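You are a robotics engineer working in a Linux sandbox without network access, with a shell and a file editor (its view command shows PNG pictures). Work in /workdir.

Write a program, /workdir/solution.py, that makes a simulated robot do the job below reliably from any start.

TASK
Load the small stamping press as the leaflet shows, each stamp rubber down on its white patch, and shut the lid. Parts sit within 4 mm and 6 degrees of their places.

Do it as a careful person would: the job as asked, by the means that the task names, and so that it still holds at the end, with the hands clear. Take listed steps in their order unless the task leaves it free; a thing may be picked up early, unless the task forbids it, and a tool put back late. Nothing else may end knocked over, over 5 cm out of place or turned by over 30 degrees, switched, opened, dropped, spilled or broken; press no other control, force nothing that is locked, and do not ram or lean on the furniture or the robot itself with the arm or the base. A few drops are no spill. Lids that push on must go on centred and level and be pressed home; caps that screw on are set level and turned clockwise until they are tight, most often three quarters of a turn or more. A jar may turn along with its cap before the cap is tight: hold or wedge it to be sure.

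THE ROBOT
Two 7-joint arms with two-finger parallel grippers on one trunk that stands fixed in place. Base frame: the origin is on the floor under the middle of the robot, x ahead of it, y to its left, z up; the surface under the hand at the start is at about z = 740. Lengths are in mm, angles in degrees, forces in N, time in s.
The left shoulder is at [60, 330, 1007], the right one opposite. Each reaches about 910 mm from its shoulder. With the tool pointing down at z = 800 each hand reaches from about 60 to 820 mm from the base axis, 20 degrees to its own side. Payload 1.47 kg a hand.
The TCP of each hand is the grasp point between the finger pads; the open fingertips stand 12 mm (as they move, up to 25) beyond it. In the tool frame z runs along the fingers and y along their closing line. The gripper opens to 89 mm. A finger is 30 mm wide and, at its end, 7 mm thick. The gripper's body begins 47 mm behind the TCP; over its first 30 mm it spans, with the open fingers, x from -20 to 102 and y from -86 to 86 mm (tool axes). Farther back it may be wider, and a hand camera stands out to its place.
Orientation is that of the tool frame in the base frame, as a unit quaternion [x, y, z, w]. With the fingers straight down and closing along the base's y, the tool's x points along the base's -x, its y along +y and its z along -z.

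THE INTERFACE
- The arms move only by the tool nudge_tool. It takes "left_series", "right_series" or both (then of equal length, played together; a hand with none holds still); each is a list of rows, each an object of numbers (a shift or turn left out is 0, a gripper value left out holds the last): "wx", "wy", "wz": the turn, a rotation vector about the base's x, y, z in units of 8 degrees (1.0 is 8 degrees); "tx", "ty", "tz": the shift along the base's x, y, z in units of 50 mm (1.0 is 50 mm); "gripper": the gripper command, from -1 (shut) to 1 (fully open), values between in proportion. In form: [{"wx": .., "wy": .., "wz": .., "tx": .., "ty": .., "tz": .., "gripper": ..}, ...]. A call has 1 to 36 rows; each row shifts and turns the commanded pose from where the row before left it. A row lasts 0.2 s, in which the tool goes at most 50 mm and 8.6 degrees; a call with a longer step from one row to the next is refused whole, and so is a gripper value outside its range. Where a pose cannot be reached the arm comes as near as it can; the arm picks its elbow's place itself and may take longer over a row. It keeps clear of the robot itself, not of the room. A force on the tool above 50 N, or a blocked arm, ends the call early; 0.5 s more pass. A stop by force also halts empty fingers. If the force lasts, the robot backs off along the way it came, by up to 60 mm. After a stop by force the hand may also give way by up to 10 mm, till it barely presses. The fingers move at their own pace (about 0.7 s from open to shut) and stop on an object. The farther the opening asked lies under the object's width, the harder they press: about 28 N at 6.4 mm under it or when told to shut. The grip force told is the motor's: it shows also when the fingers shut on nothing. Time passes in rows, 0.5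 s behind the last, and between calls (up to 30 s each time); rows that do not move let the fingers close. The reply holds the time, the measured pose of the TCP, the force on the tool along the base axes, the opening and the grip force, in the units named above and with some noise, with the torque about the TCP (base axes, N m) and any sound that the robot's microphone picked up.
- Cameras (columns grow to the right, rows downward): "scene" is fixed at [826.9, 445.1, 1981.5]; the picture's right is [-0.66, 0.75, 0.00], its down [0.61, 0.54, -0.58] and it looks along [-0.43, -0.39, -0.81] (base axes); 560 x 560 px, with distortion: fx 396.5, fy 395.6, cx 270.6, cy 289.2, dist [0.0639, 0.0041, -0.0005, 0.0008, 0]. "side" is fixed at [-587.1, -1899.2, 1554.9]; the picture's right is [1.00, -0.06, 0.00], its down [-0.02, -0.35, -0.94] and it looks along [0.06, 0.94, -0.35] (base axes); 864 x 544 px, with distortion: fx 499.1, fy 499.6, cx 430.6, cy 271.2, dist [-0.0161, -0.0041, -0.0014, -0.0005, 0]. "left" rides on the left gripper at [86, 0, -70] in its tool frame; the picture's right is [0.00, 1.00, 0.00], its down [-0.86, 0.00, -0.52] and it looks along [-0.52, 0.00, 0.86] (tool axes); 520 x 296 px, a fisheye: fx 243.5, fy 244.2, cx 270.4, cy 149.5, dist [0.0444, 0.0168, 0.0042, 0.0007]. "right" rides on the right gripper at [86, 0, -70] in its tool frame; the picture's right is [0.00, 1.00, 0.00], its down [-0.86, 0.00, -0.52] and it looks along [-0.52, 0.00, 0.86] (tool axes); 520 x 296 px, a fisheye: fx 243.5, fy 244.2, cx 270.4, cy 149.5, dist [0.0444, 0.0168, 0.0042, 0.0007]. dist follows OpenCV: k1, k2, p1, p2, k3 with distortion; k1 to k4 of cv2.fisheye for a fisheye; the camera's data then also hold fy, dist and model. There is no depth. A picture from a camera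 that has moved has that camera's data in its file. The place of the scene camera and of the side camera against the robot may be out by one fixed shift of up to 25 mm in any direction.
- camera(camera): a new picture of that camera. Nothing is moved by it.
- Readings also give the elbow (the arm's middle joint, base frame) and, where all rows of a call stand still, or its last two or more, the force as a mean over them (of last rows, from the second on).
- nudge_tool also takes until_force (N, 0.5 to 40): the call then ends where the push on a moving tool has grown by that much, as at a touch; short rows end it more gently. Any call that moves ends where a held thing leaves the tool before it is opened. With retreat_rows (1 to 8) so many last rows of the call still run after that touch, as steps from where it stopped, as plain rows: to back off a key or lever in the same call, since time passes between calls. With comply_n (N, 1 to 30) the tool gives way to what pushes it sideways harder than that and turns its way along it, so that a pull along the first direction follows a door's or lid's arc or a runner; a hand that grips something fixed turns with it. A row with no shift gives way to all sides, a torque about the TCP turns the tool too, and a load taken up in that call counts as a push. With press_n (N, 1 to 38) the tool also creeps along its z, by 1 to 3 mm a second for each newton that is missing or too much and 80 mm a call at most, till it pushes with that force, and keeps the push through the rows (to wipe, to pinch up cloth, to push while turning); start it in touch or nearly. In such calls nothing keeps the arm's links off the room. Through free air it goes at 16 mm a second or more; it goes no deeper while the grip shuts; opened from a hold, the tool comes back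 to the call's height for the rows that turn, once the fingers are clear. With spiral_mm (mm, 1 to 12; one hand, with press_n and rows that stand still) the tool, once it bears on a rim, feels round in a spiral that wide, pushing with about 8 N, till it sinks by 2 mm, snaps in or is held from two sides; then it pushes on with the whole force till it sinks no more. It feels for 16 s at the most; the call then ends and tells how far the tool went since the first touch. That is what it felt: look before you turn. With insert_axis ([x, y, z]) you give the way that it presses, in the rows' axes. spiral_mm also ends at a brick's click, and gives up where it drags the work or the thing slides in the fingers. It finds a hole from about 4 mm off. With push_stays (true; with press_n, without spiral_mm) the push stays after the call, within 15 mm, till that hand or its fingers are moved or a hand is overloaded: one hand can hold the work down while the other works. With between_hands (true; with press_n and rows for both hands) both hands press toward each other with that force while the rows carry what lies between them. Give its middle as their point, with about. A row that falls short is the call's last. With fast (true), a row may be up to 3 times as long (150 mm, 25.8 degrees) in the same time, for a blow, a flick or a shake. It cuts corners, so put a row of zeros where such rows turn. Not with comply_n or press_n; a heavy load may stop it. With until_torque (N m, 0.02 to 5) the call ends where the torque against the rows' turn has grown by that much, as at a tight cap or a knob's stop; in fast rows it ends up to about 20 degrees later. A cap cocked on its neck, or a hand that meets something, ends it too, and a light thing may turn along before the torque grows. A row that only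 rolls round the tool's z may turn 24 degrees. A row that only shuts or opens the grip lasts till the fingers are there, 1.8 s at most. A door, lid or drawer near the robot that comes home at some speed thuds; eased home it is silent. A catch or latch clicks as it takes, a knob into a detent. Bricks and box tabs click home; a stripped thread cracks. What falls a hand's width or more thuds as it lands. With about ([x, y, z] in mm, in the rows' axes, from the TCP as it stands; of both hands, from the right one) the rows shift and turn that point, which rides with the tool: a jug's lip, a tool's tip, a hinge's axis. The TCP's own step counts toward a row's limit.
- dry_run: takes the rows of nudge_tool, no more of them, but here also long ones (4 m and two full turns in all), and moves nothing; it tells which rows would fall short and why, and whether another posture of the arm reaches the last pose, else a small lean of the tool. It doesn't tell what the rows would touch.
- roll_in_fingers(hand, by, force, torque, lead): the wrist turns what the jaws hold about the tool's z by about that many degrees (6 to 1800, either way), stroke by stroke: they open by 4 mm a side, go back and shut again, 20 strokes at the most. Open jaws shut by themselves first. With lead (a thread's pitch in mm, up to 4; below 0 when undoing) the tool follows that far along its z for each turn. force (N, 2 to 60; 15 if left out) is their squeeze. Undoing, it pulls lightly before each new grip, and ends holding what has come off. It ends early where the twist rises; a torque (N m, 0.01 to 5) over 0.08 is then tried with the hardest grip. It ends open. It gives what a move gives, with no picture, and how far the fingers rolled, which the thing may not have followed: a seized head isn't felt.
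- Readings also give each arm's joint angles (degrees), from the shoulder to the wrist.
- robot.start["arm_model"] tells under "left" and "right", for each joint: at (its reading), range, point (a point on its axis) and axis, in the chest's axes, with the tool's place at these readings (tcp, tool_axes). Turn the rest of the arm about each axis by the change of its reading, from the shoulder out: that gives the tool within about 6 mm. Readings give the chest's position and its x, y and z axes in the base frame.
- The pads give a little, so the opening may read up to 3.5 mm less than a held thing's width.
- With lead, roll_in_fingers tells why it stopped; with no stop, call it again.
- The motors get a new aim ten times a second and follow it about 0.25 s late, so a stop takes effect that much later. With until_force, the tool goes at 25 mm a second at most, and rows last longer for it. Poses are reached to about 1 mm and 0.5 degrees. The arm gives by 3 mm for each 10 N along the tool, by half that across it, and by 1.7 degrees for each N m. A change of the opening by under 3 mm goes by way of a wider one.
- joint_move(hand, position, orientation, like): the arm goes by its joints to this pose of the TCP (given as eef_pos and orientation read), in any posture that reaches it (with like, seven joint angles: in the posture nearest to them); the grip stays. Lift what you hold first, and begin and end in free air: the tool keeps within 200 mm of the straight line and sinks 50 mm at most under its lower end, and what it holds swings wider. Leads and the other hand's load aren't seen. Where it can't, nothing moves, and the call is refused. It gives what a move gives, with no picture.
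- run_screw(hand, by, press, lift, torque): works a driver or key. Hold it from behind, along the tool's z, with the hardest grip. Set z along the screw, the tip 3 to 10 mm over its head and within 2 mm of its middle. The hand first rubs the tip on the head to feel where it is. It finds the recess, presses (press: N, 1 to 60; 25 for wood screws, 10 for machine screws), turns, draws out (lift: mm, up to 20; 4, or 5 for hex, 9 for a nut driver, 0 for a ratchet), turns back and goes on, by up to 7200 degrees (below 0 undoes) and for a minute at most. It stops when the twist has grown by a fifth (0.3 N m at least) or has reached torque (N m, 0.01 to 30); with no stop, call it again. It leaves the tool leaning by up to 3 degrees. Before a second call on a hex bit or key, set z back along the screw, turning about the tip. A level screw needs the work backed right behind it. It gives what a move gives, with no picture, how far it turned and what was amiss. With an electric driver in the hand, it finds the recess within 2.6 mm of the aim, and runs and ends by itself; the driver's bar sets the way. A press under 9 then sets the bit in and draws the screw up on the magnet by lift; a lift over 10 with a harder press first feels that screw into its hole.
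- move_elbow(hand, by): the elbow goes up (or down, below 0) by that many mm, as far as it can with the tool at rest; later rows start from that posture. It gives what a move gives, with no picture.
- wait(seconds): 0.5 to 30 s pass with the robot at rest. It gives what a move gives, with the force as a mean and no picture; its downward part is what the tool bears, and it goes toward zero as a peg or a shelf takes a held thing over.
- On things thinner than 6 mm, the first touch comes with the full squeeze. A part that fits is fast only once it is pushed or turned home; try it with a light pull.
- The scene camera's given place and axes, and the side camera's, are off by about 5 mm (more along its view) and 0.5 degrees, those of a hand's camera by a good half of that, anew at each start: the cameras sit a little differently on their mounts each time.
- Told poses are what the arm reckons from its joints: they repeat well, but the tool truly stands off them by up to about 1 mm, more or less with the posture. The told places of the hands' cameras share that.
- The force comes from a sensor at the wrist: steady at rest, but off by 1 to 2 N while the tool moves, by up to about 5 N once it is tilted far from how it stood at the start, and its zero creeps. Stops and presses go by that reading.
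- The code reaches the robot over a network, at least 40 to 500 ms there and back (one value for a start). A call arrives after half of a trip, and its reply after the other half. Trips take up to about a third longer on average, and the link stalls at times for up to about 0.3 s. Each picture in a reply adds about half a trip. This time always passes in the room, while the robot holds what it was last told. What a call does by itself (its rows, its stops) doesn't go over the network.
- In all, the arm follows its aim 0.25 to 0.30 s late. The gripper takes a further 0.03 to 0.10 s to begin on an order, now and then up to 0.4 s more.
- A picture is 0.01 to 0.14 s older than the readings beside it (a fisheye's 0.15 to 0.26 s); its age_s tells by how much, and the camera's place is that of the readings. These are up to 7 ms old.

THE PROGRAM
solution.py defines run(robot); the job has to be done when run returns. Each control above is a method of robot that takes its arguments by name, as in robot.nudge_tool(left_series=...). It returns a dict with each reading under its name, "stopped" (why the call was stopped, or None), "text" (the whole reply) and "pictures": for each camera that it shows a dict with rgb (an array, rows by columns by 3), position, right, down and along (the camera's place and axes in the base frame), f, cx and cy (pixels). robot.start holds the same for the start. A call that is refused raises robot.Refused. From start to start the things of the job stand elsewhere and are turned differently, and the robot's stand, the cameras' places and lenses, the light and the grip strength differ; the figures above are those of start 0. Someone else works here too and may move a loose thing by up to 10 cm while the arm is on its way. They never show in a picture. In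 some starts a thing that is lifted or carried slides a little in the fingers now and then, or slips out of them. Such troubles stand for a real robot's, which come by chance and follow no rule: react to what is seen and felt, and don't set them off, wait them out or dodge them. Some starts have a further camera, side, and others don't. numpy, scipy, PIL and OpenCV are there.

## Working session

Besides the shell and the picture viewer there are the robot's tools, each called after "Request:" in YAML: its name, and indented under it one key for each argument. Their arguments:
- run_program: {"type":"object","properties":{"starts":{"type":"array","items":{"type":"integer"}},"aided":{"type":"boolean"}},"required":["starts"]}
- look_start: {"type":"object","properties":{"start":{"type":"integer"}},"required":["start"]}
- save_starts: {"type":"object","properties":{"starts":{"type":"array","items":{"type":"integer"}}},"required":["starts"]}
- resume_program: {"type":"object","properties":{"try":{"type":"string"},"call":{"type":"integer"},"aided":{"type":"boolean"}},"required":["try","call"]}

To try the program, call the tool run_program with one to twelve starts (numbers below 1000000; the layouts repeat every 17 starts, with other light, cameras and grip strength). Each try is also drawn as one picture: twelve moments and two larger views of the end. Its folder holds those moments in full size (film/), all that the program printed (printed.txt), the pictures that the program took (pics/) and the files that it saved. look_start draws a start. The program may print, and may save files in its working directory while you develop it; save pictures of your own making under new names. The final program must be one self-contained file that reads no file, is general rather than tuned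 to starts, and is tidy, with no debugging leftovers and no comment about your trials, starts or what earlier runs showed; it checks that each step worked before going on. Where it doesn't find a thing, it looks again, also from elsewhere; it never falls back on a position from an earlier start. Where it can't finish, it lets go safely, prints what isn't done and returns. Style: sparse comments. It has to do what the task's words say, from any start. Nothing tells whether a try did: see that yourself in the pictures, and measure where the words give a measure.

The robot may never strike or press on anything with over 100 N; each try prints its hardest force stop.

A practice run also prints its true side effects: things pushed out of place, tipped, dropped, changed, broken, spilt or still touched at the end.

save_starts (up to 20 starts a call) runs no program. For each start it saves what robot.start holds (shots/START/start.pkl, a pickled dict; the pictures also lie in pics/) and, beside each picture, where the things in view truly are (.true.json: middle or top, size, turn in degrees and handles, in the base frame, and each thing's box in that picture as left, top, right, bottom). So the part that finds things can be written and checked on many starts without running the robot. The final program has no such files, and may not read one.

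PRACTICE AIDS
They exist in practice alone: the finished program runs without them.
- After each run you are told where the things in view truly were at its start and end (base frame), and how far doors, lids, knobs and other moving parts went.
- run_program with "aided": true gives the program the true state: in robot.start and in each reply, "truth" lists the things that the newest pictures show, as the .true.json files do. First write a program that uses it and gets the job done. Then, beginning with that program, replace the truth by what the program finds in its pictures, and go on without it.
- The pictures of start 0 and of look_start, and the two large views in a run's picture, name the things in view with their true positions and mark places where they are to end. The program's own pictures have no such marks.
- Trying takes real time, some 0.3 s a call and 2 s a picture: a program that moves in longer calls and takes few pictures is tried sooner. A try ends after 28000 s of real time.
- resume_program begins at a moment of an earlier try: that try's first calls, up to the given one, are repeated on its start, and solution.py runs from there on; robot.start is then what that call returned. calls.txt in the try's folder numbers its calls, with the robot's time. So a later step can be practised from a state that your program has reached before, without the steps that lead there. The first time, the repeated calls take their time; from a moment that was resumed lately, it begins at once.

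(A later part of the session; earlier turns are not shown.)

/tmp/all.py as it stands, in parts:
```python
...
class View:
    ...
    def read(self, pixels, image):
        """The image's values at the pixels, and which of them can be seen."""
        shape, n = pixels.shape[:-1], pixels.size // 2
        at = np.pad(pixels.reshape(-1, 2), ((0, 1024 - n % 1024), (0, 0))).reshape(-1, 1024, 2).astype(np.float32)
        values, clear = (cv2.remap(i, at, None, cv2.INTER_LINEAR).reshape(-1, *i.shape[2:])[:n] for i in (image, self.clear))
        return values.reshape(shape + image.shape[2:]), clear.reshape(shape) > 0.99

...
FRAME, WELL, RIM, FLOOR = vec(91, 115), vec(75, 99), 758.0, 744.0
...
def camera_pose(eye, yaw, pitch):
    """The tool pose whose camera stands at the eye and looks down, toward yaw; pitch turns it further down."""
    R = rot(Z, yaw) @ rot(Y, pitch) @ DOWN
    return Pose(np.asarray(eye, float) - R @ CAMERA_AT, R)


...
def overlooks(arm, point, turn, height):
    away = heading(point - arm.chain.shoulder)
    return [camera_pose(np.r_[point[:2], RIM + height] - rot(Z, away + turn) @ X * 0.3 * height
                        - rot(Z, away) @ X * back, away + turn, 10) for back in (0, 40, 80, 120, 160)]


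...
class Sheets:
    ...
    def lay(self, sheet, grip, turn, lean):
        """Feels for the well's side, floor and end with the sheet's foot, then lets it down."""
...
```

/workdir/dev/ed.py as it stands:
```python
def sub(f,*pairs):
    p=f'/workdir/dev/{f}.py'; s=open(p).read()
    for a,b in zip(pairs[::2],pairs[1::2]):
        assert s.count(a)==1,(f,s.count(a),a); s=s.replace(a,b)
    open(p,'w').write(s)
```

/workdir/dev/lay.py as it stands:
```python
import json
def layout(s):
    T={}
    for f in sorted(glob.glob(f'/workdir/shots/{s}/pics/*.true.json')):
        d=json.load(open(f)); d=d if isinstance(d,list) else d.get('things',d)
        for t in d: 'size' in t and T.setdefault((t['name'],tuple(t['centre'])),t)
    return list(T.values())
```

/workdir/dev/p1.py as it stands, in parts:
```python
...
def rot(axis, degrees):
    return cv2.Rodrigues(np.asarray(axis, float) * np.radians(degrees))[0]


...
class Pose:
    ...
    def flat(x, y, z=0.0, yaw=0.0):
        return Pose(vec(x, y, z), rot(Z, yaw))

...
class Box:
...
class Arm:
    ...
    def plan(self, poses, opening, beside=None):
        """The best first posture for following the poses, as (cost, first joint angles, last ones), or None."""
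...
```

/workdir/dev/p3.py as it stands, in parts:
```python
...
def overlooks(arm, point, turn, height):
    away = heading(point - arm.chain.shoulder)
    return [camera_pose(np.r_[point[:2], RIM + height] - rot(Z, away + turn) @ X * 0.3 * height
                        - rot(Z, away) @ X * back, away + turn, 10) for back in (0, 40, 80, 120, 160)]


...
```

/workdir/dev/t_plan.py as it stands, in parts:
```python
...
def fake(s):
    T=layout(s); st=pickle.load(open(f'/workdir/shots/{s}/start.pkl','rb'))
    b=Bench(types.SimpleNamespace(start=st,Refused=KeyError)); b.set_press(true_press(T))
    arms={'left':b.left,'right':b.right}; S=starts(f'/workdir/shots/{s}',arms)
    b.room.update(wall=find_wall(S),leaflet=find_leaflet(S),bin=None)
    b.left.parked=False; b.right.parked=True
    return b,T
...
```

```bash
cd /workdir; cat dev/h.py; for s in 38 45; do echo == $s; cat runs/028_start$s/trace.txt | head -30; cat runs/028_start$s/calls.txt | cut -c1-160 | head -70; done
```

```text
import sys,pickle,glob,time,types
sys.path.insert(0,'/workdir/dev')
from ut import save,grid,gam
import os
PARTS=[f for f in ('p1','p2a','p2','p2c','p2d','p2e','p3','p3b','p3c') if os.path.exists(f'/workdir/dev/{f}.py')]
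exec(compile(''.join(open(f'/workdir/dev/{f}.py').read() for f in PARTS),'/tmp/all.py','exec'))
open('/tmp/all.py','w').write(''.join(open(f'/workdir/dev/{f}.py').read() for f in PARTS))
def TRACE(*a): pass
np.set_printoptions(suppress=True,precision=2,linewidth=200)
def loadrun(d):
    D=pickle.load(open(d+'/log.pkl','rb'))
    arms={s:types.SimpleNamespace(side=s,mount=np.zeros(6),gain=np.ones(3)) for s in ('left','right')}
    views=[]
    for e in D['log']:
        v=View(e['pic'],arms[e['side']],Pose(*e['tool']),e['opening']); v.tag=e['tag']; v.extra=e.get('extra'); v.truth=e['truth']; views.append(v)
    T={}
    for t in list(D['truth'])+[t for e in D['log'] for t in (e['truth'] or [])]: T.setdefault((t['name'],tuple(t['centre'])),t)
    return arms,views,list(T.values())
def named(T,n): return [t for t in T if n in t['name']]
def true_press(T):
    pr=named(T,'stamping press')[0]; return Pose.flat(*pr['centre'][:2],0,pr['yaw'])@Pose.flat(-3.5,0)
RUNS=[d for d in sorted(glob.glob('/workdir/runs/01[01]_start*')) if os.path.exists(d+'/log.pkl') and os.path.getsize(d+'/log.pkl')>1e6]
def u8(x): return np.clip(x,0,255).astype(np.uint8)
def starts(d,arms):
    out=[]
    for s in ('left','right'):
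        import json
        p=json.load(open(f'{d}/pics/000_{s}.json')); p['rgb']=cv2.imread(f'{d}/pics/000_{s}.png')[...,::-1]
        R=np.array([p['right'],p['down'],p['along']]).T@np.array([[0,1,0],[-0.8556,0,-0.5176],[-0.5176,0,0.8556]])
        v=View(p,arms[s],Pose(np.array(p['position'])-R@CAMERA_AT,R),88.8); v.tag='start'; out.append(v); arms[s].gain=measure_cast(v)
    return out
def calibrated(d):
    arms,views,T=loadrun(d); S=starts(d,arms)
    c=find_press(S+[v for v in views if v.tag=='survey'][:2]); P={}
    for s in ('right','left'):
        P[s],q=fit_marks([v for v in views if v.tag in('press','survey') and v.arm.side==s],c,press_marks,(20,20,0,0,0,5),(12,8,4,2,2),True)
    return arms,views,T,S,P
NAMED=dict(star=STAR,butterfly=BUTTERFLY,daisy=DAISY,greeting=GREETING,leaf=LEAF,heart=HEART)
def tilt(p): return np.degrees(np.arccos(np.clip(p.R[2,2],-1,1)))
def overlay(v,items,c,half=60,s=3):
    u=v.project(c); x,y=int(u[0])-half,int(u[1])-half
    M=np.array([[s,0,-x*s],[0,s,-y*s]],float); im=cv2.warpAffine(gam(u8(v.rgb),.8),M,(2*half*s,2*half*s),flags=cv2.INTER_CUBIC)
    for pts in items:
        for q in v.project(pts): cv2.circle(im,(int(round((q[0]-x)*s)),int(round((q[1]-y)*s))),1,(255,0,0),-1)
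    return im
def replay(d):
    arms,views,T=loadrun(d); D=pickle.load(open(d+'/log.pkl','rb'))['log']
    for v,e in zip(views,D):
        v.t=e['t']; v.press=e['press'] and Pose(*e['press']); v.card=e['card'] and Pose(*e['card']); v.arm.mount,v.arm.gain=e['extra']
    return arms,views,T
== 38
END fo397.6/y-76 gr360.7/y-76/t90 li324.7/y104/t90 te407.3/y-16 te378.1/y-16 te325.1/y74 te248.3/y74 st274.2/y-34 bu374.9/y125 da416.6/y20 gr186.1/y110 le292.5/y-88/t0 he299.5/y110 lid[178.0]
1 0.1 s camera
2 0.3 s camera
3 3.9 s joint_move
4 6.4 s joint_move
5 7.5 s wait
6 7.6 s camera
7 9.7 s joint_move
8 10.8 s wait
9 10.9 s camera
10 16.2 s joint_move
11 17.3 s wait
12 17.4 s camera
13 20.1 s joint_move
14 22.4 s joint_move
15 23.5 s wait
16 23.6 s camera
17 28.1 s joint_move
18 29.2 s wait
19 29.4 s camera
20 35.5 s joint_move
21 36.7 s wait
22 36.8 s camera
23 37.9 s joint_move
24 40.4 s joint_move
25 41.5 s wait
26 41.6 s camera
27 44.4 s joint_move
28 45.4 s joint_move
29 46.5 s wait
30 46.6 s camera
31 47.7 s joint_move
32 50.1 s joint_move
33 51.2 s wait
34 51.3 s camera
35 55.5 s joint_move
36 57.7 s joint_move
37 58.8 s wait
38 58.9 s camera
39 63.2 s joint_move
40 64.3 s wait
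41 64.5 s camera
42 68.8 s joint_move
43 70.0 s wait
44 70.1 s camera
45 74.4 s joint_move
46 75.5 s wait
47 75.6 s camera
48 80.0 s joint_move
49 81.1 s wait
50 81.3 s camera
51 85.6 s joint_move
52 86.7 s wait
53 86.8 s camera
54 87.0 s camera
== 45
END fo283.3/y-82 gr245.4/y-82/t90 li213.1/y98/t90 te356.3/y-16 te321.4/y-16 te267.5/y74 te200.7/y74 st362.7/y34 bu473.7/y121 da527.5/y16 gr305.0/y106 le277.1/y85/t0 he420.3/y106 lid[178.0]
1 0.1 s camera
2 0.5 s camera
3 4.4 s joint_move
4 6.8 s joint_move
5 8.0 s wait
6 8.2 s camera
7 9.7 s joint_move
8 11.0 s wait
9 11.2 s camera
10 15.9 s joint_move
11 17.1 s wait
12 17.4 s camera
13 20.2 s joint_move
14 22.7 s joint_move
15 24.0 s wait
16 24.2 s camera
17 28.9 s joint_move
18 30.1 s wait
19 30.4 s camera
20 35.1 s joint_move
21 36.3 s wait
22 36.6 s camera
23 41.0 s joint_move
24 42.2 s wait
25 42.5 s camera
26 47.0 s joint_move
27 48.2 s wait
28 48.5 s camera
29 52.9 s joint_move
30 54.1 s wait
31 54.4 s camera
32 58.9 s joint_move
33 60.1 s wait
34 60.4 s camera
35 64.8 s joint_move
36 66.0 s wait
37 66.3 s camera
38 66.7 s camera
```

```bash
cd /workdir; cat dev/t_plan.py; cat dev/p2d.py; ls shots | head -50
```

```text
exec(open('/workdir/dev/h.py').read()); exec(open('/workdir/dev/lay.py').read())
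def fake(s):
    T=layout(s); st=pickle.load(open(f'/workdir/shots/{s}/start.pkl','rb'))
    b=Bench(types.SimpleNamespace(start=st,Refused=KeyError)); b.set_press(true_press(T))
    arms={'left':b.left,'right':b.right}; S=starts(f'/workdir/shots/{s}',arms)
    b.room.update(wall=find_wall(S),leaflet=find_leaflet(S),bin=None)
    b.left.parked=False; b.right.parked=True
    return b,T
for s in map(int,sys.argv[1:]):
    t0=time.time(); b,T=fake(s); out=f'{s:2d} '
    sh=Sheets.__new__(Sheets); sh.bench,sh.arm,sh.room,sh.standing=b,b.right,b.room,[PAD,GRID,CARD]
    for sheet,n in ((PAD,'foam'),(GRID,'grid'),(CARD,'card')):
        t=named(T,n)[0]; a=wrap(t['yaw'],180); a=a if abs(a)<45 else wrap(a+90,180)
        pose=Pose(vec(*t['centre']),rot(Z,a)@np.c_[Z,X,Y]); find_sheet=lambda *a:pose
        cam=types.SimpleNamespace(camera=lambda:pose); sh.spot([cam]*3,sheet)
        top,front=sh.holder@vec(sheet.slot,0,2*sheet.half[0]),sh.holder.R[:,0]
        out+=''.join(str(next((i for i,(sense,back) in enumerate(itertools.product((1,-1),(0,40,80,120))) if b.right.plan([camera_pose(top+(front*ahead+Z)*(190-back/4)-X*back,heading(-front*sense),20-36*ahead*sense)],89)),'!')) for ahead in (.55,0,-.45))
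        del b.room[sheet]
        try: r=sh.plan(sheet,pose); out+=f'{sheet.name[4:8]}({r[3]},{r[4]}) '
        except Trouble as e: out+=f'!!{e} '
        sh.standing.remove(sheet)
    b.card=CORNERED; lid=Lid(b); P=Parts(b,lid); P.__dict__['bare']=plane((520,150),(200,300),10,TABLE).reshape(-1,3)
    for t in named(T,'teal magnet'): P.known.append(Part(MAGNET,Pose.flat(*t['centre'],t['yaw'])@Pose(np.zeros(3),rot(X,90*(t['tilt']==90)))))
    for n,k in NAMED.items():
        for t in named(T,n): P.known.append(Part(k,Pose.flat(*t['centre'],t['yaw']+180)))
    out+='\n    '
    for place in PLACES:
        c=sorted(P.loose(place.kind),key=lambda p:P.covered(p,20))
        if not c: out+='? '; continue
        part=c[0]; goals=[P.goal(place)@Pose.flat(0,0,0,t) for t in ((0,180) if place.kind is MAGNET else (0,))]
        tag=place.kind.name.split()[1][:4]
        if P.covered(part): tag+='-COV'; b.lid_angle=RAISED
        if part.on_side:
            P.shift=lambda part,move:setattr(part,'pose',move.goal)
            for _ in range(2):
                if part.on_side: tag+='-top%d'%P.topple(part)
        m=P.plan(part,goals)
        if not m:
            P.shift=lambda part,move:setattr(part,'pose',move.goal)
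            tag+='-relay%d'%P.relay(part,goals); m=P.plan(part,goals)
        b.lid_angle=OPEN
        out+=tag+(f':{m.arm.side[0]}{m.grip.cost:.1f}/{min(c.distance(m.goal@m.grip.tool@finger_points(m.grip.width+14)) for c in P.columns(part)):.0f} ' if m else '!!NONE ')
        part.pose=goals[0]; P.placed[place]=part
    o=[]
    for arm,lid.side in itertools.product((b.left,b.right),(1,-1)):
        pl=arm.plan([lid.tool(OPEN)+Z*50,lid.tool(OPEN)]+lid.arc(OPEN,0)[::-4][::-1],62)
        if pl: o.append(f'{arm.side[0]}{lid.side}:{pl[0]:.1f}')
    print(out,'lid',o,f'{time.time()-t0:.0f}s',flush=True)


# ---------------------------------------------------------------- finding what is in the way

def fused(views, points, feature):
    """A feature's mean over the views that show each point; NaN where none does."""
    values, seen = np.array([view.sample(points, feature(view)) for view in views]).swapaxes(0, 1)
    return (values * seen).sum(0) / np.where(seen.any(0), seen.sum(0), np.nan)


def find_wall(views):
    """The wall stands at the table's left edge."""
    points = plane((380, 700), (140, 300), 5, TABLE)
    wood = np.nan_to_num(fused(views, points, wooden) - 0.4).mean(1)
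    return Box(Pose.flat(500, points[np.cumsum(wood).argmax(), 0, 1] + 495, 1000), (2000, 500, 2000))


def find_leaflet(views):
    """The near sheet of the leaflet's tent leans away from a straight foot."""
    def white(view):
        return grey(view) * ramp(view.logs.mean(2) - np.percentile(view.logs, 70), -0.45, -0.2)

    def marks(view, pose, reach):
        edges = np.r_[line((0, -210, 0), (0, 210, 0), -X, 10),
                      *(line((0, s * 210, 0), (70, s * 210, 137), s * Y, 10) for s in (-1, 1))]
        return [find_edges(view, pose, edges, white(view), reach, 0.3)]

    points, kernel = plane((780, 0), (180, 500), 5, TABLE), np.zeros((101, 13), np.float32)
    kernel[8:-8, 6:], kernel[8:-8, :6], kernel[:5, 6:9], kernel[-5:, 6:9] = 1, -1, -2, -2
    score = cv2.filter2D(np.nan_to_num(fused(views, points, white) - 0.5).astype(np.float32), -1, kernel / np.abs(kernel).sum())
    if score.max() < 0.15:
        return None
    foot = fit_marks(views, Pose(points.reshape(-1, 3)[score.argmax()], np.eye(3)), marks, (15, 15, 0, 0, 0, 3), (14, 8, 4))[0]
    return Box(foot @ Pose(np.zeros(3), rot(Y, 27)) @ Pose.flat(60, 0, 148), (60, 212, 152))


def find_bin(views):
    """The tray of napkins that share the magnets' colour."""
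    points = plane((600, 400), (350, 350), 4, 785)
    mask = cv2.morphologyEx(np.uint8(fused(views, points, teal) > 0.4), cv2.MORPH_OPEN, np.ones((3, 3)))
    patch = max(blobs(cv2.morphologyEx(mask, cv2.MORPH_CLOSE, np.ones((5, 5)))), key=len, default=[])
    if len(patch) < 250:
        return None
    middle, size, turn = cv2.minAreaRect(points[tuple(patch.T)][:, :2].astype(np.float32))
    return Box(Pose.flat(*middle, 770, turn), (*(np.array(size) / 2 * 1.25 + 4), 28))
0
1
10
11
12
13
14
15
16
2
3
4
5
6
7
8
9
```

```bash
cd /workdir; cat dev/p2a.py dev/p2.py
```

```text
    def ray(self, pixels):
        flat = (np.asarray(pixels, float) - self.centre) / self.focal
        t = r = np.linalg.norm(flat, axis=-1, keepdims=True) + 1e-9
        for _ in range(8):
            t = r / np.polyval(np.r_[self.dist[::-1], 1], t * t)
        return np.concatenate([flat / r * np.sin(t), np.cos(t)], -1) @ self.camera().R.T

    def onto(self, pixels, height):
        rays, eye = self.ray(pixels), self.camera().p
        return eye + rays * (height - eye[2]) / np.minimum(rays[..., 2:], -1e-3)

    @cached_property
    def clear(self):
        """1 where the picture is not hidden by the hand's own fingers."""
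        mask = np.ones(self.rgb.shape[:2], np.uint8)
        inner, tip = self.opening / 2 - 0.5, tip_reach(self.opening) + 1
        for sign in (-1, 1):
            for width, near, far in ((9, tip - 14, tip), (16, tip - 44, tip - 11), (22, tip - 75, tip - 44)):
                grid = np.mgrid[-16:16:3j, inner:inner + width:3j, near:far:4j].reshape(3, -1).T * (1, sign, 1)
                cv2.fillConvexPoly(mask, cv2.convexHull(np.int32(self.project(self.tool @ grid))), 0)
        return cv2.erode(mask, np.ones((3, 3)), borderValue=0).astype(np.float32)

    @cached_property
    def logs(self):
        """Logarithms of the colours, without the camera's cast."""
        return np.log(cv2.GaussianBlur(self.rgb, (0, 0), 0.6) * self.arm.gain + 12).astype(np.float32)

    @cached_property
    def hue(self):
        """Red over green and blue over green."""
        return self.logs[..., ::2] - self.logs[..., 1:2]

    def read(self, pixels, image):
        """The image's values at the pixels, and which of them can be seen."""
        shape, n = pixels.shape[:-1], pixels.size // 2
        at = np.pad(pixels.reshape(-1, 2), ((0, 1024 - n % 1024), (0, 0))).reshape(-1, 1024, 2).astype(np.float32)
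        values, clear = (cv2.remap(i, at, None, cv2.INTER_LINEAR).reshape(-1, *i.shape[2:])[:n] for i in (image, self.clear))
        return values.reshape(shape + image.shape[2:]), clear.reshape(shape) > 0.99

    def sample(self, points, image):
        return self.read(self.project(points), image)


def ramp(value, low, high):
    return np.clip((value - low) / (high - low), 0, 1).astype(np.float32)


def wooden(view):
    return (np.abs(view.hue - (0.18, -0.29)) < (0.1, 0.14)).all(-1).astype(np.float32)


def grey(view):
    return ramp(np.linalg.norm(view.hue - (0.01, -0.04), axis=-1), 0.2, 0.12)


def teal(view):
    return ramp(view.hue[..., 1] - 0.35 * view.hue[..., 0], 0.03, 0.2) * ramp(view.hue[..., 0], -0.1, -0.3)


def red(view):
    return ramp(view.hue[..., 0], 0.3, 0.6) * ramp(view.hue[..., 1], -0.4, -0.25)


def lilac(view):
    return ramp(view.hue.min(-1), 0.0, 0.1)


def plane(middle, half, step, height):
    """A level grid of points; x runs along the columns and y along the rows."""
    xs, ys = (middle[i] + np.arange(-half[i], half[i] + step / 2, step) for i in (0, 1))
    return np.stack(np.broadcast_arrays(xs, ys[:, None], float(height)), -1)


def blobs(mask):
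    labels = ndimage.label(mask)[0]
    return [np.argwhere(labels[box] == i + 1) + (box[0].start, box[1].start)
            for i, box in enumerate(ndimage.find_objects(labels))]


def measure_cast(view):
    """Channel gains that give the table its usual colour."""
    colours, seen = view.sample(plane((520, 0), (280, 550), 8, TABLE), view.rgb)
    r, g, b = colours[seen].T
    wood = np.median(colours[seen][(r > 1.06 * g) & (g > 1.15 * b) & (g > 40)], axis=0)
    return vec(1.21, 1, 0.725) * wood[1] / wood


def nudged(pose, change):
    return pose @ Pose(change[:3], rot(change[3:6], 1))


def line(a, b, outward, spacing):
    """Points along an edge, each with the edge's direction and the way out of the body."""
    a, b = np.asarray(a, float), np.asarray(b, float)
    n = max(3, int(np.linalg.norm(b - a) / spacing))
    points = a + np.outer((np.arange(n) + 1) / (n + 1), b - a)
    return np.stack(np.broadcast_arrays(points, unit(b - a), unit(outward)), 1)


def outline(half, eye, spacing, middle=(0, 0, 0), without=None):
    """Edges around those faces of a box that the eye sees, less the face whose normal is `without`."""
    half, eye = np.asarray(half, float), eye - middle
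    faces = [s * axis for axis in (X, Y, Z) for s in (-1, 1)]
    shown = [eye @ f > np.abs(f) @ half and not np.array_equal(f, without) for f in faces]
    edges = [np.zeros((0, 3, 3))]
    for (f, f_shown), (g, g_shown) in itertools.permutations(zip(faces, shown), 2):
        if f_shown and not g_shown and f @ g == 0:
            centre, run = middle + (f + g) * half, np.cross(f, g) * half
            edges.append(line(centre - run, centre + run, g, spacing))
    return np.concatenate(edges)


def find_edges(view, pose, edges, image, reach, least):
    """Looks across each edge for the step in the image: a fall on the way out, or any change of a colour image.
    Returns the edge points that have one, the pixels found and the picture's normals there."""
    at = view.project(pose @ edges[:, 0])
    along, out = (view.project(pose @ (edges[:, 0] + 0.5 * edges[:, i])) - at for i in (1, 2))
    along /= np.linalg.norm(along, axis=1, keepdims=True) + 1e-9
    normal = along[:, ::-1] * (1, -1)
    normal *= np.where((normal * out).sum(1) < 0, -1, 1)[:, None]
    offsets = np.arange(-reach - 1.5, reach + 1.6, 0.5)
    pixels = (at[:, None, None] + offsets[:, None, None] * normal[:, None, None]
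              + np.arange(-1.5, 2)[:, None] * along[:, None, None])
    values, seen = view.read(pixels, image)
    profile = values.mean(2)
    step = profile[:, :-4] - profile[:, 4:]
    step, offsets = np.linalg.norm(step, axis=2) if step.ndim == 3 else step, offsets[2:-2]
    peak = (step[:, 1:-1] >= step[:, :-2]) & (step[:, 1:-1] > step[:, 2:])
    liking = np.where(peak, step[:, 1:-1], 0) * np.exp(-0.7 * (offsets[1:-1] / reach) ** 2)
    rows, k = np.arange(len(at)), liking.argmax(1) + 1
    before, top, after = (step[rows, k + i] for i in (-1, 0, 1))
    offset = offsets[k] + 0.25 * (before - after) / np.minimum(before - 2 * top + after, -1e-6)
    visible = seen.all((1, 2))
    good = visible & (top > least) & (liking.max(1) > 0)
    return edges[good, 0], (at + offset[:, None] * normal)[good], normal[good], visible.sum()


def fit_marks(views, pose, marks, freedom, reaches, calibrate=False):
    """Moves the pose until the marks found in the views meet their points. `marks(view, pose, reach)` gives
    results as of find_edges. Returns the pose and the share of the visible marks that agree with it."""
    arm, start, change = views[0].arm, pose, np.zeros(6)
    spread = np.r_[np.maximum(freedom, 1e-3), [2, 2, 3.5, 0.3, 0.3, 0.3] if calibrate else []]
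    for reach in reaches:
        found = [(view, *result) for view in views for result in marks(view, pose, reach)]

        def misses(x):
            moved, mount = nudged(start, x), x[6:] if calibrate else None
            return np.concatenate([((view.project(moved @ points, mount) - pixels) * normals).sum(1)
                                   for view, points, pixels, normals, _ in found])

        def residuals(scaled):
            miss = misses(scaled * spread) / max(0.5, reach / 4)
            return np.r_[np.sign(miss) * np.sqrt(np.log1p(miss ** 2)), scaled]

        x = np.r_[change, arm.mount if calibrate else []]
        x = least_squares(residuals, x / spread, max_nfev=12).x * spread
        change, pose = x[:6], nudged(start, x)
        if calibrate:
            arm.mount = x[6:]
    return pose, (np.abs(misses(x)) < 1.2).sum() / max(12, sum(f[-1] for f in found))


# ---------------------------------------------------------------- finding the press

FRAME, WELL, RIM, FLOOR = vec(91, 115), vec(75, 99), 758.0, 744.0
DOT = vec(-83, -107, RIM)


def spot_dot(view, pose, reach):
    patch = pose @ plane(DOT, (7 + reach, 7 + reach), 0.5, RIM)
    weight, seen = view.sample(patch, red(view))
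    if not seen.all() or not 25 < weight.sum() / 4 < 160:
        return np.zeros((0, 3)), np.zeros((0, 2)), np.zeros((0, 2)), 0
    middle = view.project((patch * weight[..., None]).sum((0, 1)) / weight.sum())
    return np.tile(DOT, (12, 1)), np.tile(middle, (12, 1)), np.tile(np.eye(2), (6, 1)), 12


def press_marks(view, pose, reach):
    eye = pose.inv @ view.camera().p
    outer = outline((*FRAME, 8.5), eye, 8, Z * (RIM - 8.5))
    outer = outer[outer[:, 0, 0] < FRAME[0] - 1]
    if reach > 4:
        return [find_edges(view, pose, outer, grey(view), reach, 0.3), spot_dot(view, pose, reach)]
    inner, well = [np.zeros((0, 3, 3))], np.r_[WELL, 0]
    for side in (X, -X, Y, -Y):
        if (side * well - eye) @ side > 0.25 * (eye[2] - RIM):
            middle, run = side * well + Z * RIM, np.cross(Z, side) * well
            inner.append(line(middle - run, middle + run, -side, 8))
    return [find_edges(view, pose, outer, view.rgb, reach, 14), spot_dot(view, pose, reach),
            find_edges(view, pose, np.concatenate(inner), view.rgb.mean(2), reach, 6)]


def find_press(views):
    """Tries a dark frame in every direction around each red dot."""
    rim, around = (np.concatenate([line((*a, RIM), (*b, RIM), Z, 12)[:, 0] for a, b in zip(c, np.roll(c, 1, 0))])
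                   for c in ((FRAME + margin) * [(1, 1), (1, -1), (-1, -1), (-1, 1)] for margin in (-7, 14)))
    turns = np.array([rot(Z, yaw) for yaw in range(0, 360, 2)])
    greys, best = [grey(view) * (view.logs.mean(2) < np.percentile(view.logs, 70)) for view in views], (0.5, None)
    for view in views:
        for blob in blobs(red(view) * view.clear > 0.3):
            dot = view.onto(blob.mean(0)[::-1], RIM)
            if not 3 <= len(blob) < 400 or not 150 < dot[0] < 1000 or abs(dot[1]) > 700:
                continue
            shares = []
            for ring in (rim, around):
                points = dot + (ring - DOT) @ turns.transpose(0, 2, 1)
                values, seen = np.array([v.sample(points, g) for v, g in zip(views, greys)]).swapaxes(0, 1)
                shares.append((values * seen).sum((0, 2)) / np.maximum(seen.sum((0, 2)), 0.7 * len(ring)))
            score = shares[0] - shares[1]
            if score.max() > best[0]:
                R = turns[score.argmax()]
                best = score.max(), Pose(dot - R @ DOT, R)
    return best[1]


# ---------------------------------------------------------------- finding the sheets in their holder

SLOT = 746.0


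@dataclass(frozen=True)
class Sheet:
    """Its frame lies as the press's will: z is the face that ends up, and x points up while it stands in the holder."""
    name: str
    half: tuple
    slot: float
    rest: float
    face: callable
    back: callable


def black(view):
    return ramp(view.logs.mean(2) - np.percentile(view.logs, 70), -0.7, -1.0)


def lit_grey(view):
    return grey(view) * (1 - black(view))


PAD = Sheet("the foam pad", (74, 98, 2), -40, FLOOR, black, black)
GRID = Sheet("the grid sheet", (74, 98, 1), 0, FLOOR + 4, lit_grey, black)
CARD = Sheet("the card", (57, 81, 0.5), 40, FLOOR + 5.5, lilac, grey)


def upper_edges(views, near, height, length):
    """Straight edges of that length that the views agree on at that height, as poses with z across the edge."""
    step, half, found = 2.0, 150, []
    maps = [np.dstack(view.sample(plane(near, (half * step,) * 2, step, height), view.logs)).astype(np.float32)
            for view in views]
    for yaw in range(-51, 52, 3):
        steps, seen = [], []
        for image in (cv2.warpAffine(m, cv2.getRotationMatrix2D((half, half), yaw, 1), m.shape[:2]) for m in maps):
            change = np.linalg.norm(cv2.Sobel(cv2.blur(image[..., :3], (5, 1)), -1, 0, 1), axis=2)
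            steps.append(cv2.dilate(np.tanh(change), np.ones((3, 1))))
            seen.append(cv2.erode(image[..., 3], np.ones((5, 5))) > 0.99)
        agreed = np.where(np.sum(seen, 0) >= 2, np.where(seen, steps, 1).min(0), 0.5).astype(np.float32)
        kernel = np.r_[np.full(12, -0.5 / 24), np.full(int(length / step), step / length), np.full(12, -0.5 / 24)]
        score = cv2.GaussianBlur(cv2.filter2D(agreed, -1, kernel[None]), (0, 0), 1)
        for row, column in np.argwhere((score > 0.35) & (score == cv2.dilate(score, np.ones((11, 41))))):
            R = rot(Z, yaw)
            middle = np.r_[near[:2], height] + R @ vec(column - half, row - half, 0) * step
            found.append((score[row, column], Pose(middle, R @ np.c_[Z, X, Y])))
    return sorted(found, key=lambda f: -f[0])[:60]


def find_sheet(views, sheet, near):
    """Needs views of both its sides."""
    half = np.array(sheet.half, float)
    strip = plane((half[0] - 18, 0), (8, half[1] - 10), 4, 0)
    looks = [(view, sheet.face(view), sheet.back(view)) for view in views]

    def likeness(pose):
        shares = {1: [0], -1: [0]}
        for view, face, back in looks:
            sight = unit(view.camera().p - pose @ (X * half[0])) @ pose.R[:, 2]
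            values, seen = view.sample(pose @ strip, face if sight > 0 else back)
            if abs(sight) > 0.12 and seen.mean() > 0.4:
                shares[np.sign(sight)].append(values[seen].mean())
        return min(1.0, 2.5 * max(shares[1]), 2.5 * max(shares[-1])) * (max(shares[1]) + max(shares[-1]) + 2) / 4

    def marks(view, pose, reach):
        edges = outline(half, pose.inv @ view.camera().p, 5)
        return [find_edges(view, pose, edges[edges[:, 0, 0] > half[0] - 55], view.rgb, reach, 10)]

    poses = [(score, edge @ Pose(-X * half[0], rot(X, flip)))
             for score, edge in upper_edges(views, near, SLOT + 2 * half[0], 2 * half[1]) for flip in (0, 180)]
    score, pose = max(((score * likeness(pose), pose) for score, pose in poses), key=lambda f: f[0], default=(0, None))
    if score < 0.3:
        return None
    pose, share = fit_marks(views, pose, marks, (1, 10, 10, 4, 0.5, 0.5), (8, 4, 2, 2))
    return pose if share > 0.55 else None
```

```bash
cd /workdir; cat > dev/t_cal.py <<'E'
exec(open('/workdir/dev/h.py').read()); exec(open('/workdir/dev/lay.py').read())
src=open('/workdir/dev/t_plan.py').read(); exec(src[src.index('def fake'):src.index('for s in map')])
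for s in map(int,sys.argv[1:]):
    b,T=fake(s); b.room["holder"] = Box(Pose.flat(500, -400, 820), (400, 300, 80)); out=f'{s:2d} {b.press.p[:2].round()} {b.press.yaw:.0f} '
    for arm in (b.left,b.right):
        for turn,height in ((55, 200), (140, 270), (220, 200), (305, 270)):
            out+=str(next((i for i,p in enumerate(overlooks(arm,b.press.p,turn,height)) if arm.plan([p],89)),'!'))
        out+=' '
    print(out,flush=True)
E
python3 dev/t_cal.py $(seq 0 16)
```

```text
 0 [486.  12.] 122 0000 0000 
 1 [654.   8.] 151 0001 1001 
 2 [616. -45.] 89 0010 0000 
 3 [503. -28.] 129 0000 0000 
 4 [582. -96.] 160 3031 !0!0 
 5 [678. -70.] -90 2122 00!0 
 6 [550.  -5.] 92 0000 0000 
 7 [611. -36.] 171 0000 0000 
 8 [525. -33.] 114 0000 0000 
 9 [554.  68.] -73 0000 0000 
10 [405.  -3.] 79 0000 0000 
11 [ 590. -176.] 165 !1!2 !0!0 
12 [607. -27.] 148 0000 0000 
13 [591. -40.] 122 0010 0000 
14 [518. -60.] 106 1010 00!0 
15 [ 562. -160.] 82 !0!1 !0!0 
16 [447. -68.] 74 1010 00!0 
```

```bash
cd /workdir; cat dev/p2c.py
```

```text
# ---------------------------------------------------------------- finding the stamps and magnets

def ellipse(x, y, a, b, turn=0.0):
    t = np.arange(0, 360, 10)
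    return np.c_[a * cos(t), b * sin(t)] @ rot(Z, turn)[:2, :2].T + (x, y)


def bar(x0, y0, x1, y1, width):
    side = unit((y0 - y1, x1 - x0)) * width / 2
    return np.array([(x0, y0) + side, (x1, y1) + side, (x1, y1) - side, (x0, y0) - side])


def mirrored(*points):
    return np.array(list(points) + [(-x, y) for x, y in reversed(points) if x], float)


def paint(shapes, half, fine):
    """Fills polygons given in mm into a mask laid out like plane((0, 0), half, 1 / fine)."""
    mask = np.zeros([int(2 * h * fine) + 1 for h in half[::-1]], np.uint8)
    for shape in shapes:
        cv2.fillPoly(mask, [np.int32((shape + half) * fine * 16)], 1, shift=4)
    return mask


def contour_edges(mask, half, fine, height, spacing):
    edges = []
    for contour in cv2.findContours(mask, cv2.RETR_LIST, cv2.CHAIN_APPROX_NONE)[0]:
        points = np.c_[contour[:, 0] / fine - half, np.full(len(contour), height)]
        ahead, behind = np.roll(points, -fine // 2, 0) - points, points - np.roll(points, fine // 2, 0)
        for i in range(0, len(points), int(spacing * fine)):
            if len(points) > 2 * fine and unit(ahead[i]) @ unit(behind[i]) > 0.85:
                along = unit(ahead[i] + behind[i])
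                edges.append((points[i], along, np.cross(Z, along)))
    return np.array(edges)


class Kind:
    """A small part. Its frame is in its middle, with its top at z = 4 and its picture upright along y."""
    least_match, least_fit, rolls, tip_gap = 0.55, 0.55, (0,), 2.0

    def __init__(self, name, shape, grips, symmetry):
        self.name, self.shape, self.grips, self.symmetry = name, np.asarray(shape, float), grips, symmetry
        self.half = (int(np.linalg.norm(self.shape, axis=1).max()) + 5,) * 2

    def spot(self, view, near, radius, step):
        """Matches the part's top in a level cut through `near`. Returns (score, pose) pairs, best first."""
        n, size = int(self.half[0] / step), int(radius / step)
        values, seen = view.sample(plane(near, ((n + size) * step,) * 2, step, near[2] + 4), self.features(view))
        values = values.reshape(*seen.shape, -1)
        if not seen.any():
            return []
        values = np.where(seen[..., None], values - values[seen].mean(0), 0).astype(np.float32)
        squares, yaws, scores = (values ** 2).sum(2), np.arange(0, self.symmetry, 7.5), []
        for yaw in yaws:
            turn = cv2.getRotationMatrix2D((8 * self.half[0],) * 2, -yaw, 1 / (8 * step))
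            turn[:, 2] += n - 8 * self.half[0]
            layers = cv2.warpAffine(self.template(step), turn, (2 * n + 1,) * 2)
            weight = layers[..., -1] / layers[..., -1].sum()
            pattern = layers[..., :-1] - np.tensordot(weight, layers[..., :-1], 2)
            mean = cv2.filter2D(values, -1, weight).reshape(values.shape)
            spread = cv2.filter2D(squares, -1, weight) - (mean ** 2).sum(2)
            power = np.tensordot(weight, pattern ** 2, 2).sum()
            match = cv2.matchTemplate(values, pattern * weight[..., None], cv2.TM_CCORR)
            scores.append(match / np.sqrt(power * (np.maximum(spread[n:-n, n:-n], 0) + 0.04 * power)))
        best, which = np.max(scores, 0), np.argmax(scores, 0)
        peaks = np.argwhere((best > self.least_match) & (best == ndimage.maximum_filter(best, int(11 / step) | 1)))
        found = [(float(best[r, c]), Pose.flat(*(near[:2] + vec(c - size, r - size) * step), near[2], yaws[which[r, c]]))
                 for r, c in peaks if seen[r + n, c + n]]
        return sorted(found, key=lambda f: -f[0])

    def like(self, pose, other):
        """The pose that looks the same as `pose` and is turned least from `other`."""
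        turn = wrap(other.yaw - pose.yaw)
        return pose @ Pose.flat(0, 0, 0, turn - wrap(turn, self.symmetry))

    @staticmethod
    def doubt(views, pose):
        return 0.0


class Stamp(Kind):
    def __init__(self, name, shape, grips, symmetry, colour, ink, white=()):
        super().__init__(f"the {name} stamp", shape, grips, symmetry)
        self.colour = vec(*colour)
        self.body = paint([self.shape], self.half, 8)
        self.ink = paint(ink, self.half, 8) & ~paint(white, self.half, 8)
        self.edges = [contour_edges(mask, self.half[0], 8, 4, 1.5) for mask in (self.body, self.ink)]
        self.patch = contour_edges(paint([1.06 * self.shape], self.half, 8), self.half[0], 8, -4, 2)

    @staticmethod
    def features(view):
        return np.dstack([view.logs.mean(2), 1.5 * view.hue])

    @cache
    def template(self, step):
        rgb = np.where(self.ink[..., None], self.colour, np.where(self.body[..., None], vec(215, 212, 200), vec(150, 120, 90)))
        logs = np.log(cv2.GaussianBlur(rgb, (0, 0), 5 * step) + 12)
        weight = cv2.dilate(self.body, cv2.getStructuringElement(cv2.MORPH_ELLIPSE, (25, 25)))
        return np.dstack([logs.mean(2), 1.5 * (logs[..., ::2] - logs[..., 1:2]), weight]).astype(np.float32)

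    def marks(self, view, pose, reach):
        white = view.rgb.min(2)
        return [find_edges(view, pose, self.edges[0], white, reach, 8),
                find_edges(view, pose, self.edges[1], -white, reach, 8)]

    def patch_marks(self, view, pose, reach):
        return [find_edges(view, pose, self.patch, -view.hue.min(-1), reach, 0.03)]


class Magnet(Kind):
    least_match, rolls, tip_gap = 0.5, (0, 90, -90), 3.0

    @staticmethod
    def features(view):
        red, _, blue = np.moveaxis(view.rgb * view.arm.gain, 2, 0)
        return (np.maximum(blue - red, 0) / 60).astype(np.float32)

    def spot(self, view, near, radius, step):
        """A faint match, as at the edge of the green mat, counts less."""
        face, teal_face = plane((0, 0), (14, 2), 2, 4), self.features(view)
        found = [(score * float(ramp(view.sample(pose @ face, teal_face)[0].mean(), 0, 0.5)), pose)
                 for score, pose in super().spot(view, near, radius, step)]
        return sorted((f for f in found if f[0] > self.least_match), key=lambda f: -f[0])

    @cache
    def template(self, step):
        body = paint([self.shape * (1, 0.75)], self.half, 8)
        weight = cv2.dilate(body, cv2.getStructuringElement(cv2.MORPH_ELLIPSE, (81, 81)))
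        return np.dstack([cv2.GaussianBlur(body.astype(np.float32), (0, 0), 12), weight]).astype(np.float32)

    def marks(self, view, pose, reach):
        """Only the teal face that points up shows clearly."""
        side = np.sign(pose.R[2, 1])
        edges = (outline((19.7, 5.75, 4), Z * 100, 1.5) if abs(pose.R[2, 1]) < 0.7
                 else outline((19.7, 6, 2.3), Y * side * 100, 1.5, Z * 1.5))
        return [find_edges(view, pose, edges, self.features(view), reach, 0.1)]

    @staticmethod
    def doubt(views, pose):
        """How far the upright faces of a magnet on its side differ from teal top and bare metal underside."""
        total = 0.0
        for view in views:
            sight = unit(view.camera().p - pose.p) @ pose.R[:, 2]
            if abs(pose.R[2, 1]) > 0.7 and abs(sight) > 0.15:
                hue, _ = view.sample(pose @ plane((0, 0), (16, 2), 2, 4 * np.sign(sight)), view.hue)
                total += np.sign(sight) * (ramp(hue[..., 0], -0.3, 0.0).mean() - 0.5) * 0.2
        return total


def heart_shape():
    t = np.arange(0, 360, 6)
    return 0.69 * np.c_[16 * sin(t) ** 3, 13 * cos(t) - 5 * cos(2 * t) - 2 * cos(3 * t) - cos(4 * t)] + (0, 1.7)


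def star_shape(*radii):
    t = 90 + np.arange(0, 360, 72 // len(radii))
    return np.c_[cos(t), sin(t)] * np.tile(radii, 5)[:, None]


def thank_you():
    stems = [(-27.2, -4.7, 3), (-22.5, -4.7, 4.7), (-18.6, -4.7, 1.4), (-15.8, -4.4, -1.6), (-12.2, -4.7, 1.2),
             (-8.4, -4.7, 1.9), (-4.5, -4.7, 1.4), (-0.8, -4.7, 4.7), (16.7, -3.6, 0.8), (20.3, -3.6, 0.8),
             (23.7, -4.2, 1.9), (27.7, -4.7, 1.9)]
    strokes = [(-28.5, 1.4, -25, 1.4, 0.9), (-22, 1, -19, 1.4, 1), (-16, 1.3, -12.5, 1.5, 0.9), (-16, -1.4, -12, -1.1, 0.8),
               (-16, -4.4, -12, -4.2, 0.8), (-8, 1, -5, 1.4, 1), (0, -1.6, 3.5, 1.7, 0.9), (1.2, -1.2, 4, -4.7, 1.7),
               (9.6, 1.9, 12.3, -4.2, 1.7), (14.6, 1.9, 11, -6.8, 0.9), (17, 1.5, 20, 1.5, 0.9),
               (17, -4.3, 20, -4.3, 0.9), (24, -4.3, 27, -3.8, 1)]
    return [bar(x, low, x, high, 1.8) for x, low, high in stems] + [bar(*s) for s in strokes]


STAR = Stamp("star", star_shape(16), range(18, 180, 36), 72, (110, 55, 140), [star_shape(14.1, 6.3)])
BUTTERFLY = Stamp("butterfly", mirrored((16.9, 13), (17, 2), (11, -13)), (90,), 360, (55, 90, 165),
                  [ellipse(s * x, y, r, r) for s in (-1, 1) for x, y, r in ((7.4, 4.6, 6.8), (5.6, -4.9, 5.1))])
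DAISY = Stamp("daisy", ellipse(0, 0, 20, 20), range(0, 180, 30), 45, (195, 120, 35),
              [ellipse(11.7 * cos(t), 11.7 * sin(t), 6.3, 4.2, t) for t in range(0, 360, 45)] + [ellipse(0, 0, 9, 9)],
              [np.r_[ellipse(0, 0, 5.6, 5.6)[[*range(36), 0]], ellipse(0, 0, 4.1, 4.1)[[*range(36), 0]]]])
GREETING = Stamp("greeting", mirrored((33, 9), (33, -9)), (90,), 360, (35, 35, 35), thank_you())
LEAF = Stamp("leaf", mirrored((0, 20), (7, 12), (10, 0), (7, -12), (0, -20)), (14, 166), 180, (55, 115, 55),
             [ellipse(0, 0, 7.5, 17.4)], [bar(0, -18, 0, 18, 1), bar(-8, 0, 8, 0, 0.8)])
HEART = Stamp("heart", mirrored((8, 12.5), (13, 6.3), (10.7, -2.8), (0, -12.5)), (90,), 360, (185, 45, 75), [heart_shape()])
MAGNET = Magnet("a magnet", mirrored((20, 6), (20, -6)), (90, 0), 180)


def crossing(views, points):
    """Where the lines of sight to the points come nearest each other, and how near."""
    eyes = [view.camera().p for view in views]
    across = [np.eye(3) - np.outer(d, d) for d in (unit(point - eye) for point, eye in zip(points, eyes))]
    middle = np.linalg.solve(sum(across), sum(a @ eye for a, eye in zip(across, eyes)))
    return middle, 2 * np.linalg.norm(across[0] @ (middle - eyes[0]))


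def locate(views, kind, guess, radius):
    """The part's full pose from two close views, or None."""
    pairs = []
    for (s, a), (t, b) in itertools.product(*(kind.spot(view, guess.p, radius, 1.25)[:4] for view in views)):
        top, gap = crossing(views, [a.p + 4 * Z, b.p + 4 * Z])
        if gap < 7 and TABLE - 6 < top[2] < TABLE + 40 and abs(wrap(a.yaw - b.yaw, min(kind.symmetry, 180))) < 25:
            pairs.append((s + t - np.linalg.norm(top - guess.p) / 100, Pose(top - 4 * Z, (a if s > t else b).R)))
    for _, pose in sorted(pairs, key=lambda f: -f[0])[:3]:
        starts = [pose @ Pose(np.zeros(3), rot(Z, turn)) for turn in ((0, 180) if kind is GREETING else (0,))]
        starts += [pose @ Pose(vec(0, np.sign(roll) * 1.5, -2), rot(X, roll)) for roll in kind.rolls if roll]
        fits = [fit_marks(views, start, kind.marks, (5, 5, 6, 1 if kind is MAGNET else 10, 12, 10), (8, 4, 2, 2))
                for start in starts]
        pose, share = max(fits, key=lambda f: f[1] - kind.doubt(views, f[0]))
        if share > kind.least_fit:
            return kind.like(pose, guess), share
    return None
```

```bash
cd /workdir; cat > /tmp/e.py <<'E'
exec(open('/workdir/dev/ed.py').read())
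sub('p3','''    return [camera_pose(np.r_[point[:2], RIM + height] - rot(Z, away + turn) @ X * 0.3 * height
                        - rot(Z, away) @ X * back, away + turn, 10) for back in (0, 40, 80, 120, 160)]''','''    return [camera_pose(np.r_[point[:2], RIM + height + rise] - rot(Z, away + turn) @ X * 0.3 * height
                        - rot(Z, away) @ X * back, away + turn, 10) for rise in (0, 55) for back in (0, 40, 80, 120, 160)]''')
E
cat dev/ed.py; python3 /tmp/e.py; python3 dev/t_cal.py 4 5 11 14 15 16; cut -c1-230 runs/028_start35/trace.txt
```

```text
def sub(f,*pairs):
    p=f'/workdir/dev/{f}.py'; s=open(p).read()
    for a,b in zip(pairs[::2],pairs[1::2]):
        assert s.count(a)==1,(f,s.count(a),a); s=s.replace(a,b)
    open(p,'w').write(s)
 4 [582. -96.] 160 3031 5050 
 5 [678. -70.] -90 2122 0050 
11 [ 590. -176.] 165 7152 5050 
14 [518. -60.] 106 1010 0050 
15 [ 562. -160.] 82 6051 5050 
16 [447. -68.] 74 1010 0050 
90 pinch None  r o3.9
94 out None  r o3.9 |thick  hand[ 0.3  1.3 73. ] y85 t91
REFUSED joint_move it found no way there; nothing moved
REFUSED joint_move it found no way there; nothing moved
REFUSED joint_move it found no way there; nothing moved
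REFUSED joint_move it found no way there; nothing moved
REFUSED joint_move it found no way there; nothing moved
REFUSED joint_move it found no way there; nothing moved
REFUSED joint_move it found no way there; nothing moved
REFUSED joint_move it found no way there; nothing moved
REFUSED joint_move it found no way there; nothing moved
REFUSED joint_move it found no way there; nothing moved
105 track False 0.84 1.4 -0.21  r o3.9
105 hover  r o3.9 |thick  hand[ 0.1 -0.8 75.6] y85 t50 |press  [-216.2 -127.5  873. ] y119 t0
114 side None 5.4  r o3.9 |thick  [ -9.7  -5.  813. ] y-6 t50
116 pushed -0.12  r o3.9
116 pushed -0.12  r o3.9
116 pushed -0.12  r o3.9
119 floor None -2.4  r o3.9 |thick  [ -9.9  -0.6 802. ] y-1 t50
131 ladder 4.4 None  r o50.3 |thick  [  1.3  -0.1 767. ] y0 t17
134 ladder None  r o50.3 |thick  [  4.9  -0.4 753. ] y0 t6
142 track False 0.73 1.5 0.31  r o88.9
150 feel [0. 0.] 8.0  r o0.0
156 feel [45.  0.] 12.0  r o0.0
165 feel [-45.  -0.] 3.6  r o0.0
172 feel [ 0. 69.] 8.0  r o0.0
185 feel [ -0. -69.] 7.2  l o0.0
197 slide [-19.9  -1.9  -0. ] None  l o0.0 |thick  [  0.4  -0.6 746. ] y0 t0
202 track False 1.0 1.2 0.78  l o88.9
212 feel [0. 0.] -0.64  l o0.0
238 pinch None  r o1.6 |magnet hand[ 1.2 -0.9 72. ] y-89 t91
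242 out None  r o1.6 |magnet hand[ 1.1 -0.9 72.1] y-87 t92
251 track False 0.96 1.3 -1.2  r o1.6
251 hover  r o1.6 |magnet hand[-2.8  0.7 78.4] y89 t50
258 slid [87.5  0.   0. ]  r o1.6
263 side stopped in row 15 (right hand): the force on the t None  r o1.6 |magnet [ -1.5  -9.6 821. ] y-3 t50
265 pushed 0.19  r o1.6
265 pushed 0.19  r o1.6
265 pushed 0.19  r o1.6
267 floor None -0.16  r o1.6 |magnet [ -2.5  -5.6 812. ] y3 t49
282 ladder 8.9 -0.52  r o50.3 |magnet [ -2.4  -7.9 766. ] y0 t10
285 ladder None  r o49.9 |magnet [ -1.1  -8.3 754. ] y0 t3
296 track False 0.97 1.1 0.41  r o88.9
305 feel [0. 0.] 5.1  r o0.0
313 feel [45.  0.] 5.0  r o0.0
322 feel [-45.  -0.] 5.1  r o0.0
331 feel [ 0. 69.] 1.5  r o0.0
343 feel [ -0. -69.] 7.2  l o0.0
356 slide [ 0.4 20.  -0. ] None  l o0.0 |magnet [ -1.6  -7.4 754. ] y0 t3 |thick  [ -0.1   0.3 746. ] y0 t0
361 track False 0.80 0.96 0.79  l o88.9
370 feel [0. 0.] 3.5  l o0.0
378 feel [45.  0.] 3.8  l o0.0
392 feel [-45.  -0.] 5.1  r o0.0
402 feel [ 0. 69.] 1.6  r o0.0
414 feel [ -0. -69.] 7.1  l o0.0
428 slide [ 4.6 19.5 -0. ] None  l o0.0 |magnet [ -1.2  -6.  754. ] y0 t3
432 track False 0.83 0.28 -0.04  l o88.9
441 feel [0. 0.] 3.5  l o0.0
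449 feel [45.  0.] 3.7  l o0.0
463 feel [-45.  -0.] 5.2  r o0.0
473 feel [ 0. 69.] 1.4  r o0.0
485 feel [ -0. -69.] 7.2  l o0.0
499 slide [ 5.  19.4 -0. ] None  l o0.0 |magnet [ -0.8  -4.7 754. ] y0 t3 |thick  [  0.8   0.8 746. ] y0 t0
503 track False 0.81 0.37 -0.01  l o88.9
512 feel [0. 0.] 3.6  l o0.0
520 feel [45.  0.] 3.7  l o0.0
533 feel [-45.  -0.] 5.1  r o0.0
542 feel [ 0. 69.] 1.8  r o0.0
554 feel [ -0. -69.] 7.4  l o0.0
566 slide [ 4.9 19.4 -0. ] None  l o0.0 |magnet [ -1.3  -3.8 754. ] y0 t3
571 track False 0.82 0.20 0.00  l o88.9
580 feel [0. 0.] 3.9  l o0.0
588 feel [45.  0.] 3.8  l o0.0
600 feel [-45.  -0.] 5.1  r o0.0
610 feel [ 0. 69.] 1.6  r o0.0
621 feel [ -0. -69.] 7.2  l o0.0
633 slide [ 4.5 19.5 -0. ] None  l o0.0
638 track False 0.79 0.10 0.01  l o88.9
647 feel [0. 0.] 3.6  l o0.0
655 feel [45.  0.] 3.7  l o0.0
668 feel [-45.  -0.] 5.3  r o0.0
677 feel [ 0. 69.] 1.6  r o0.0
688 feel [ -0. -69.] 7.3  l o0.0
700 slide [ 5.4 19.3 -0. ] None  l o0.0 |magnet [ -1.4  -1.5 754. ] y0 t3
END fo1.1 gr5.4/t3 li322.6/y126/t90 te390.3/y-58 te377.5/y19 te323.7/y-71 te258.6/y32 st230.2/y-25 bu338.5/y134 da400.1/y-16 gr182.4/y119 le222.3/y-81/t0 he292.9/y119 lid[178.0]
```

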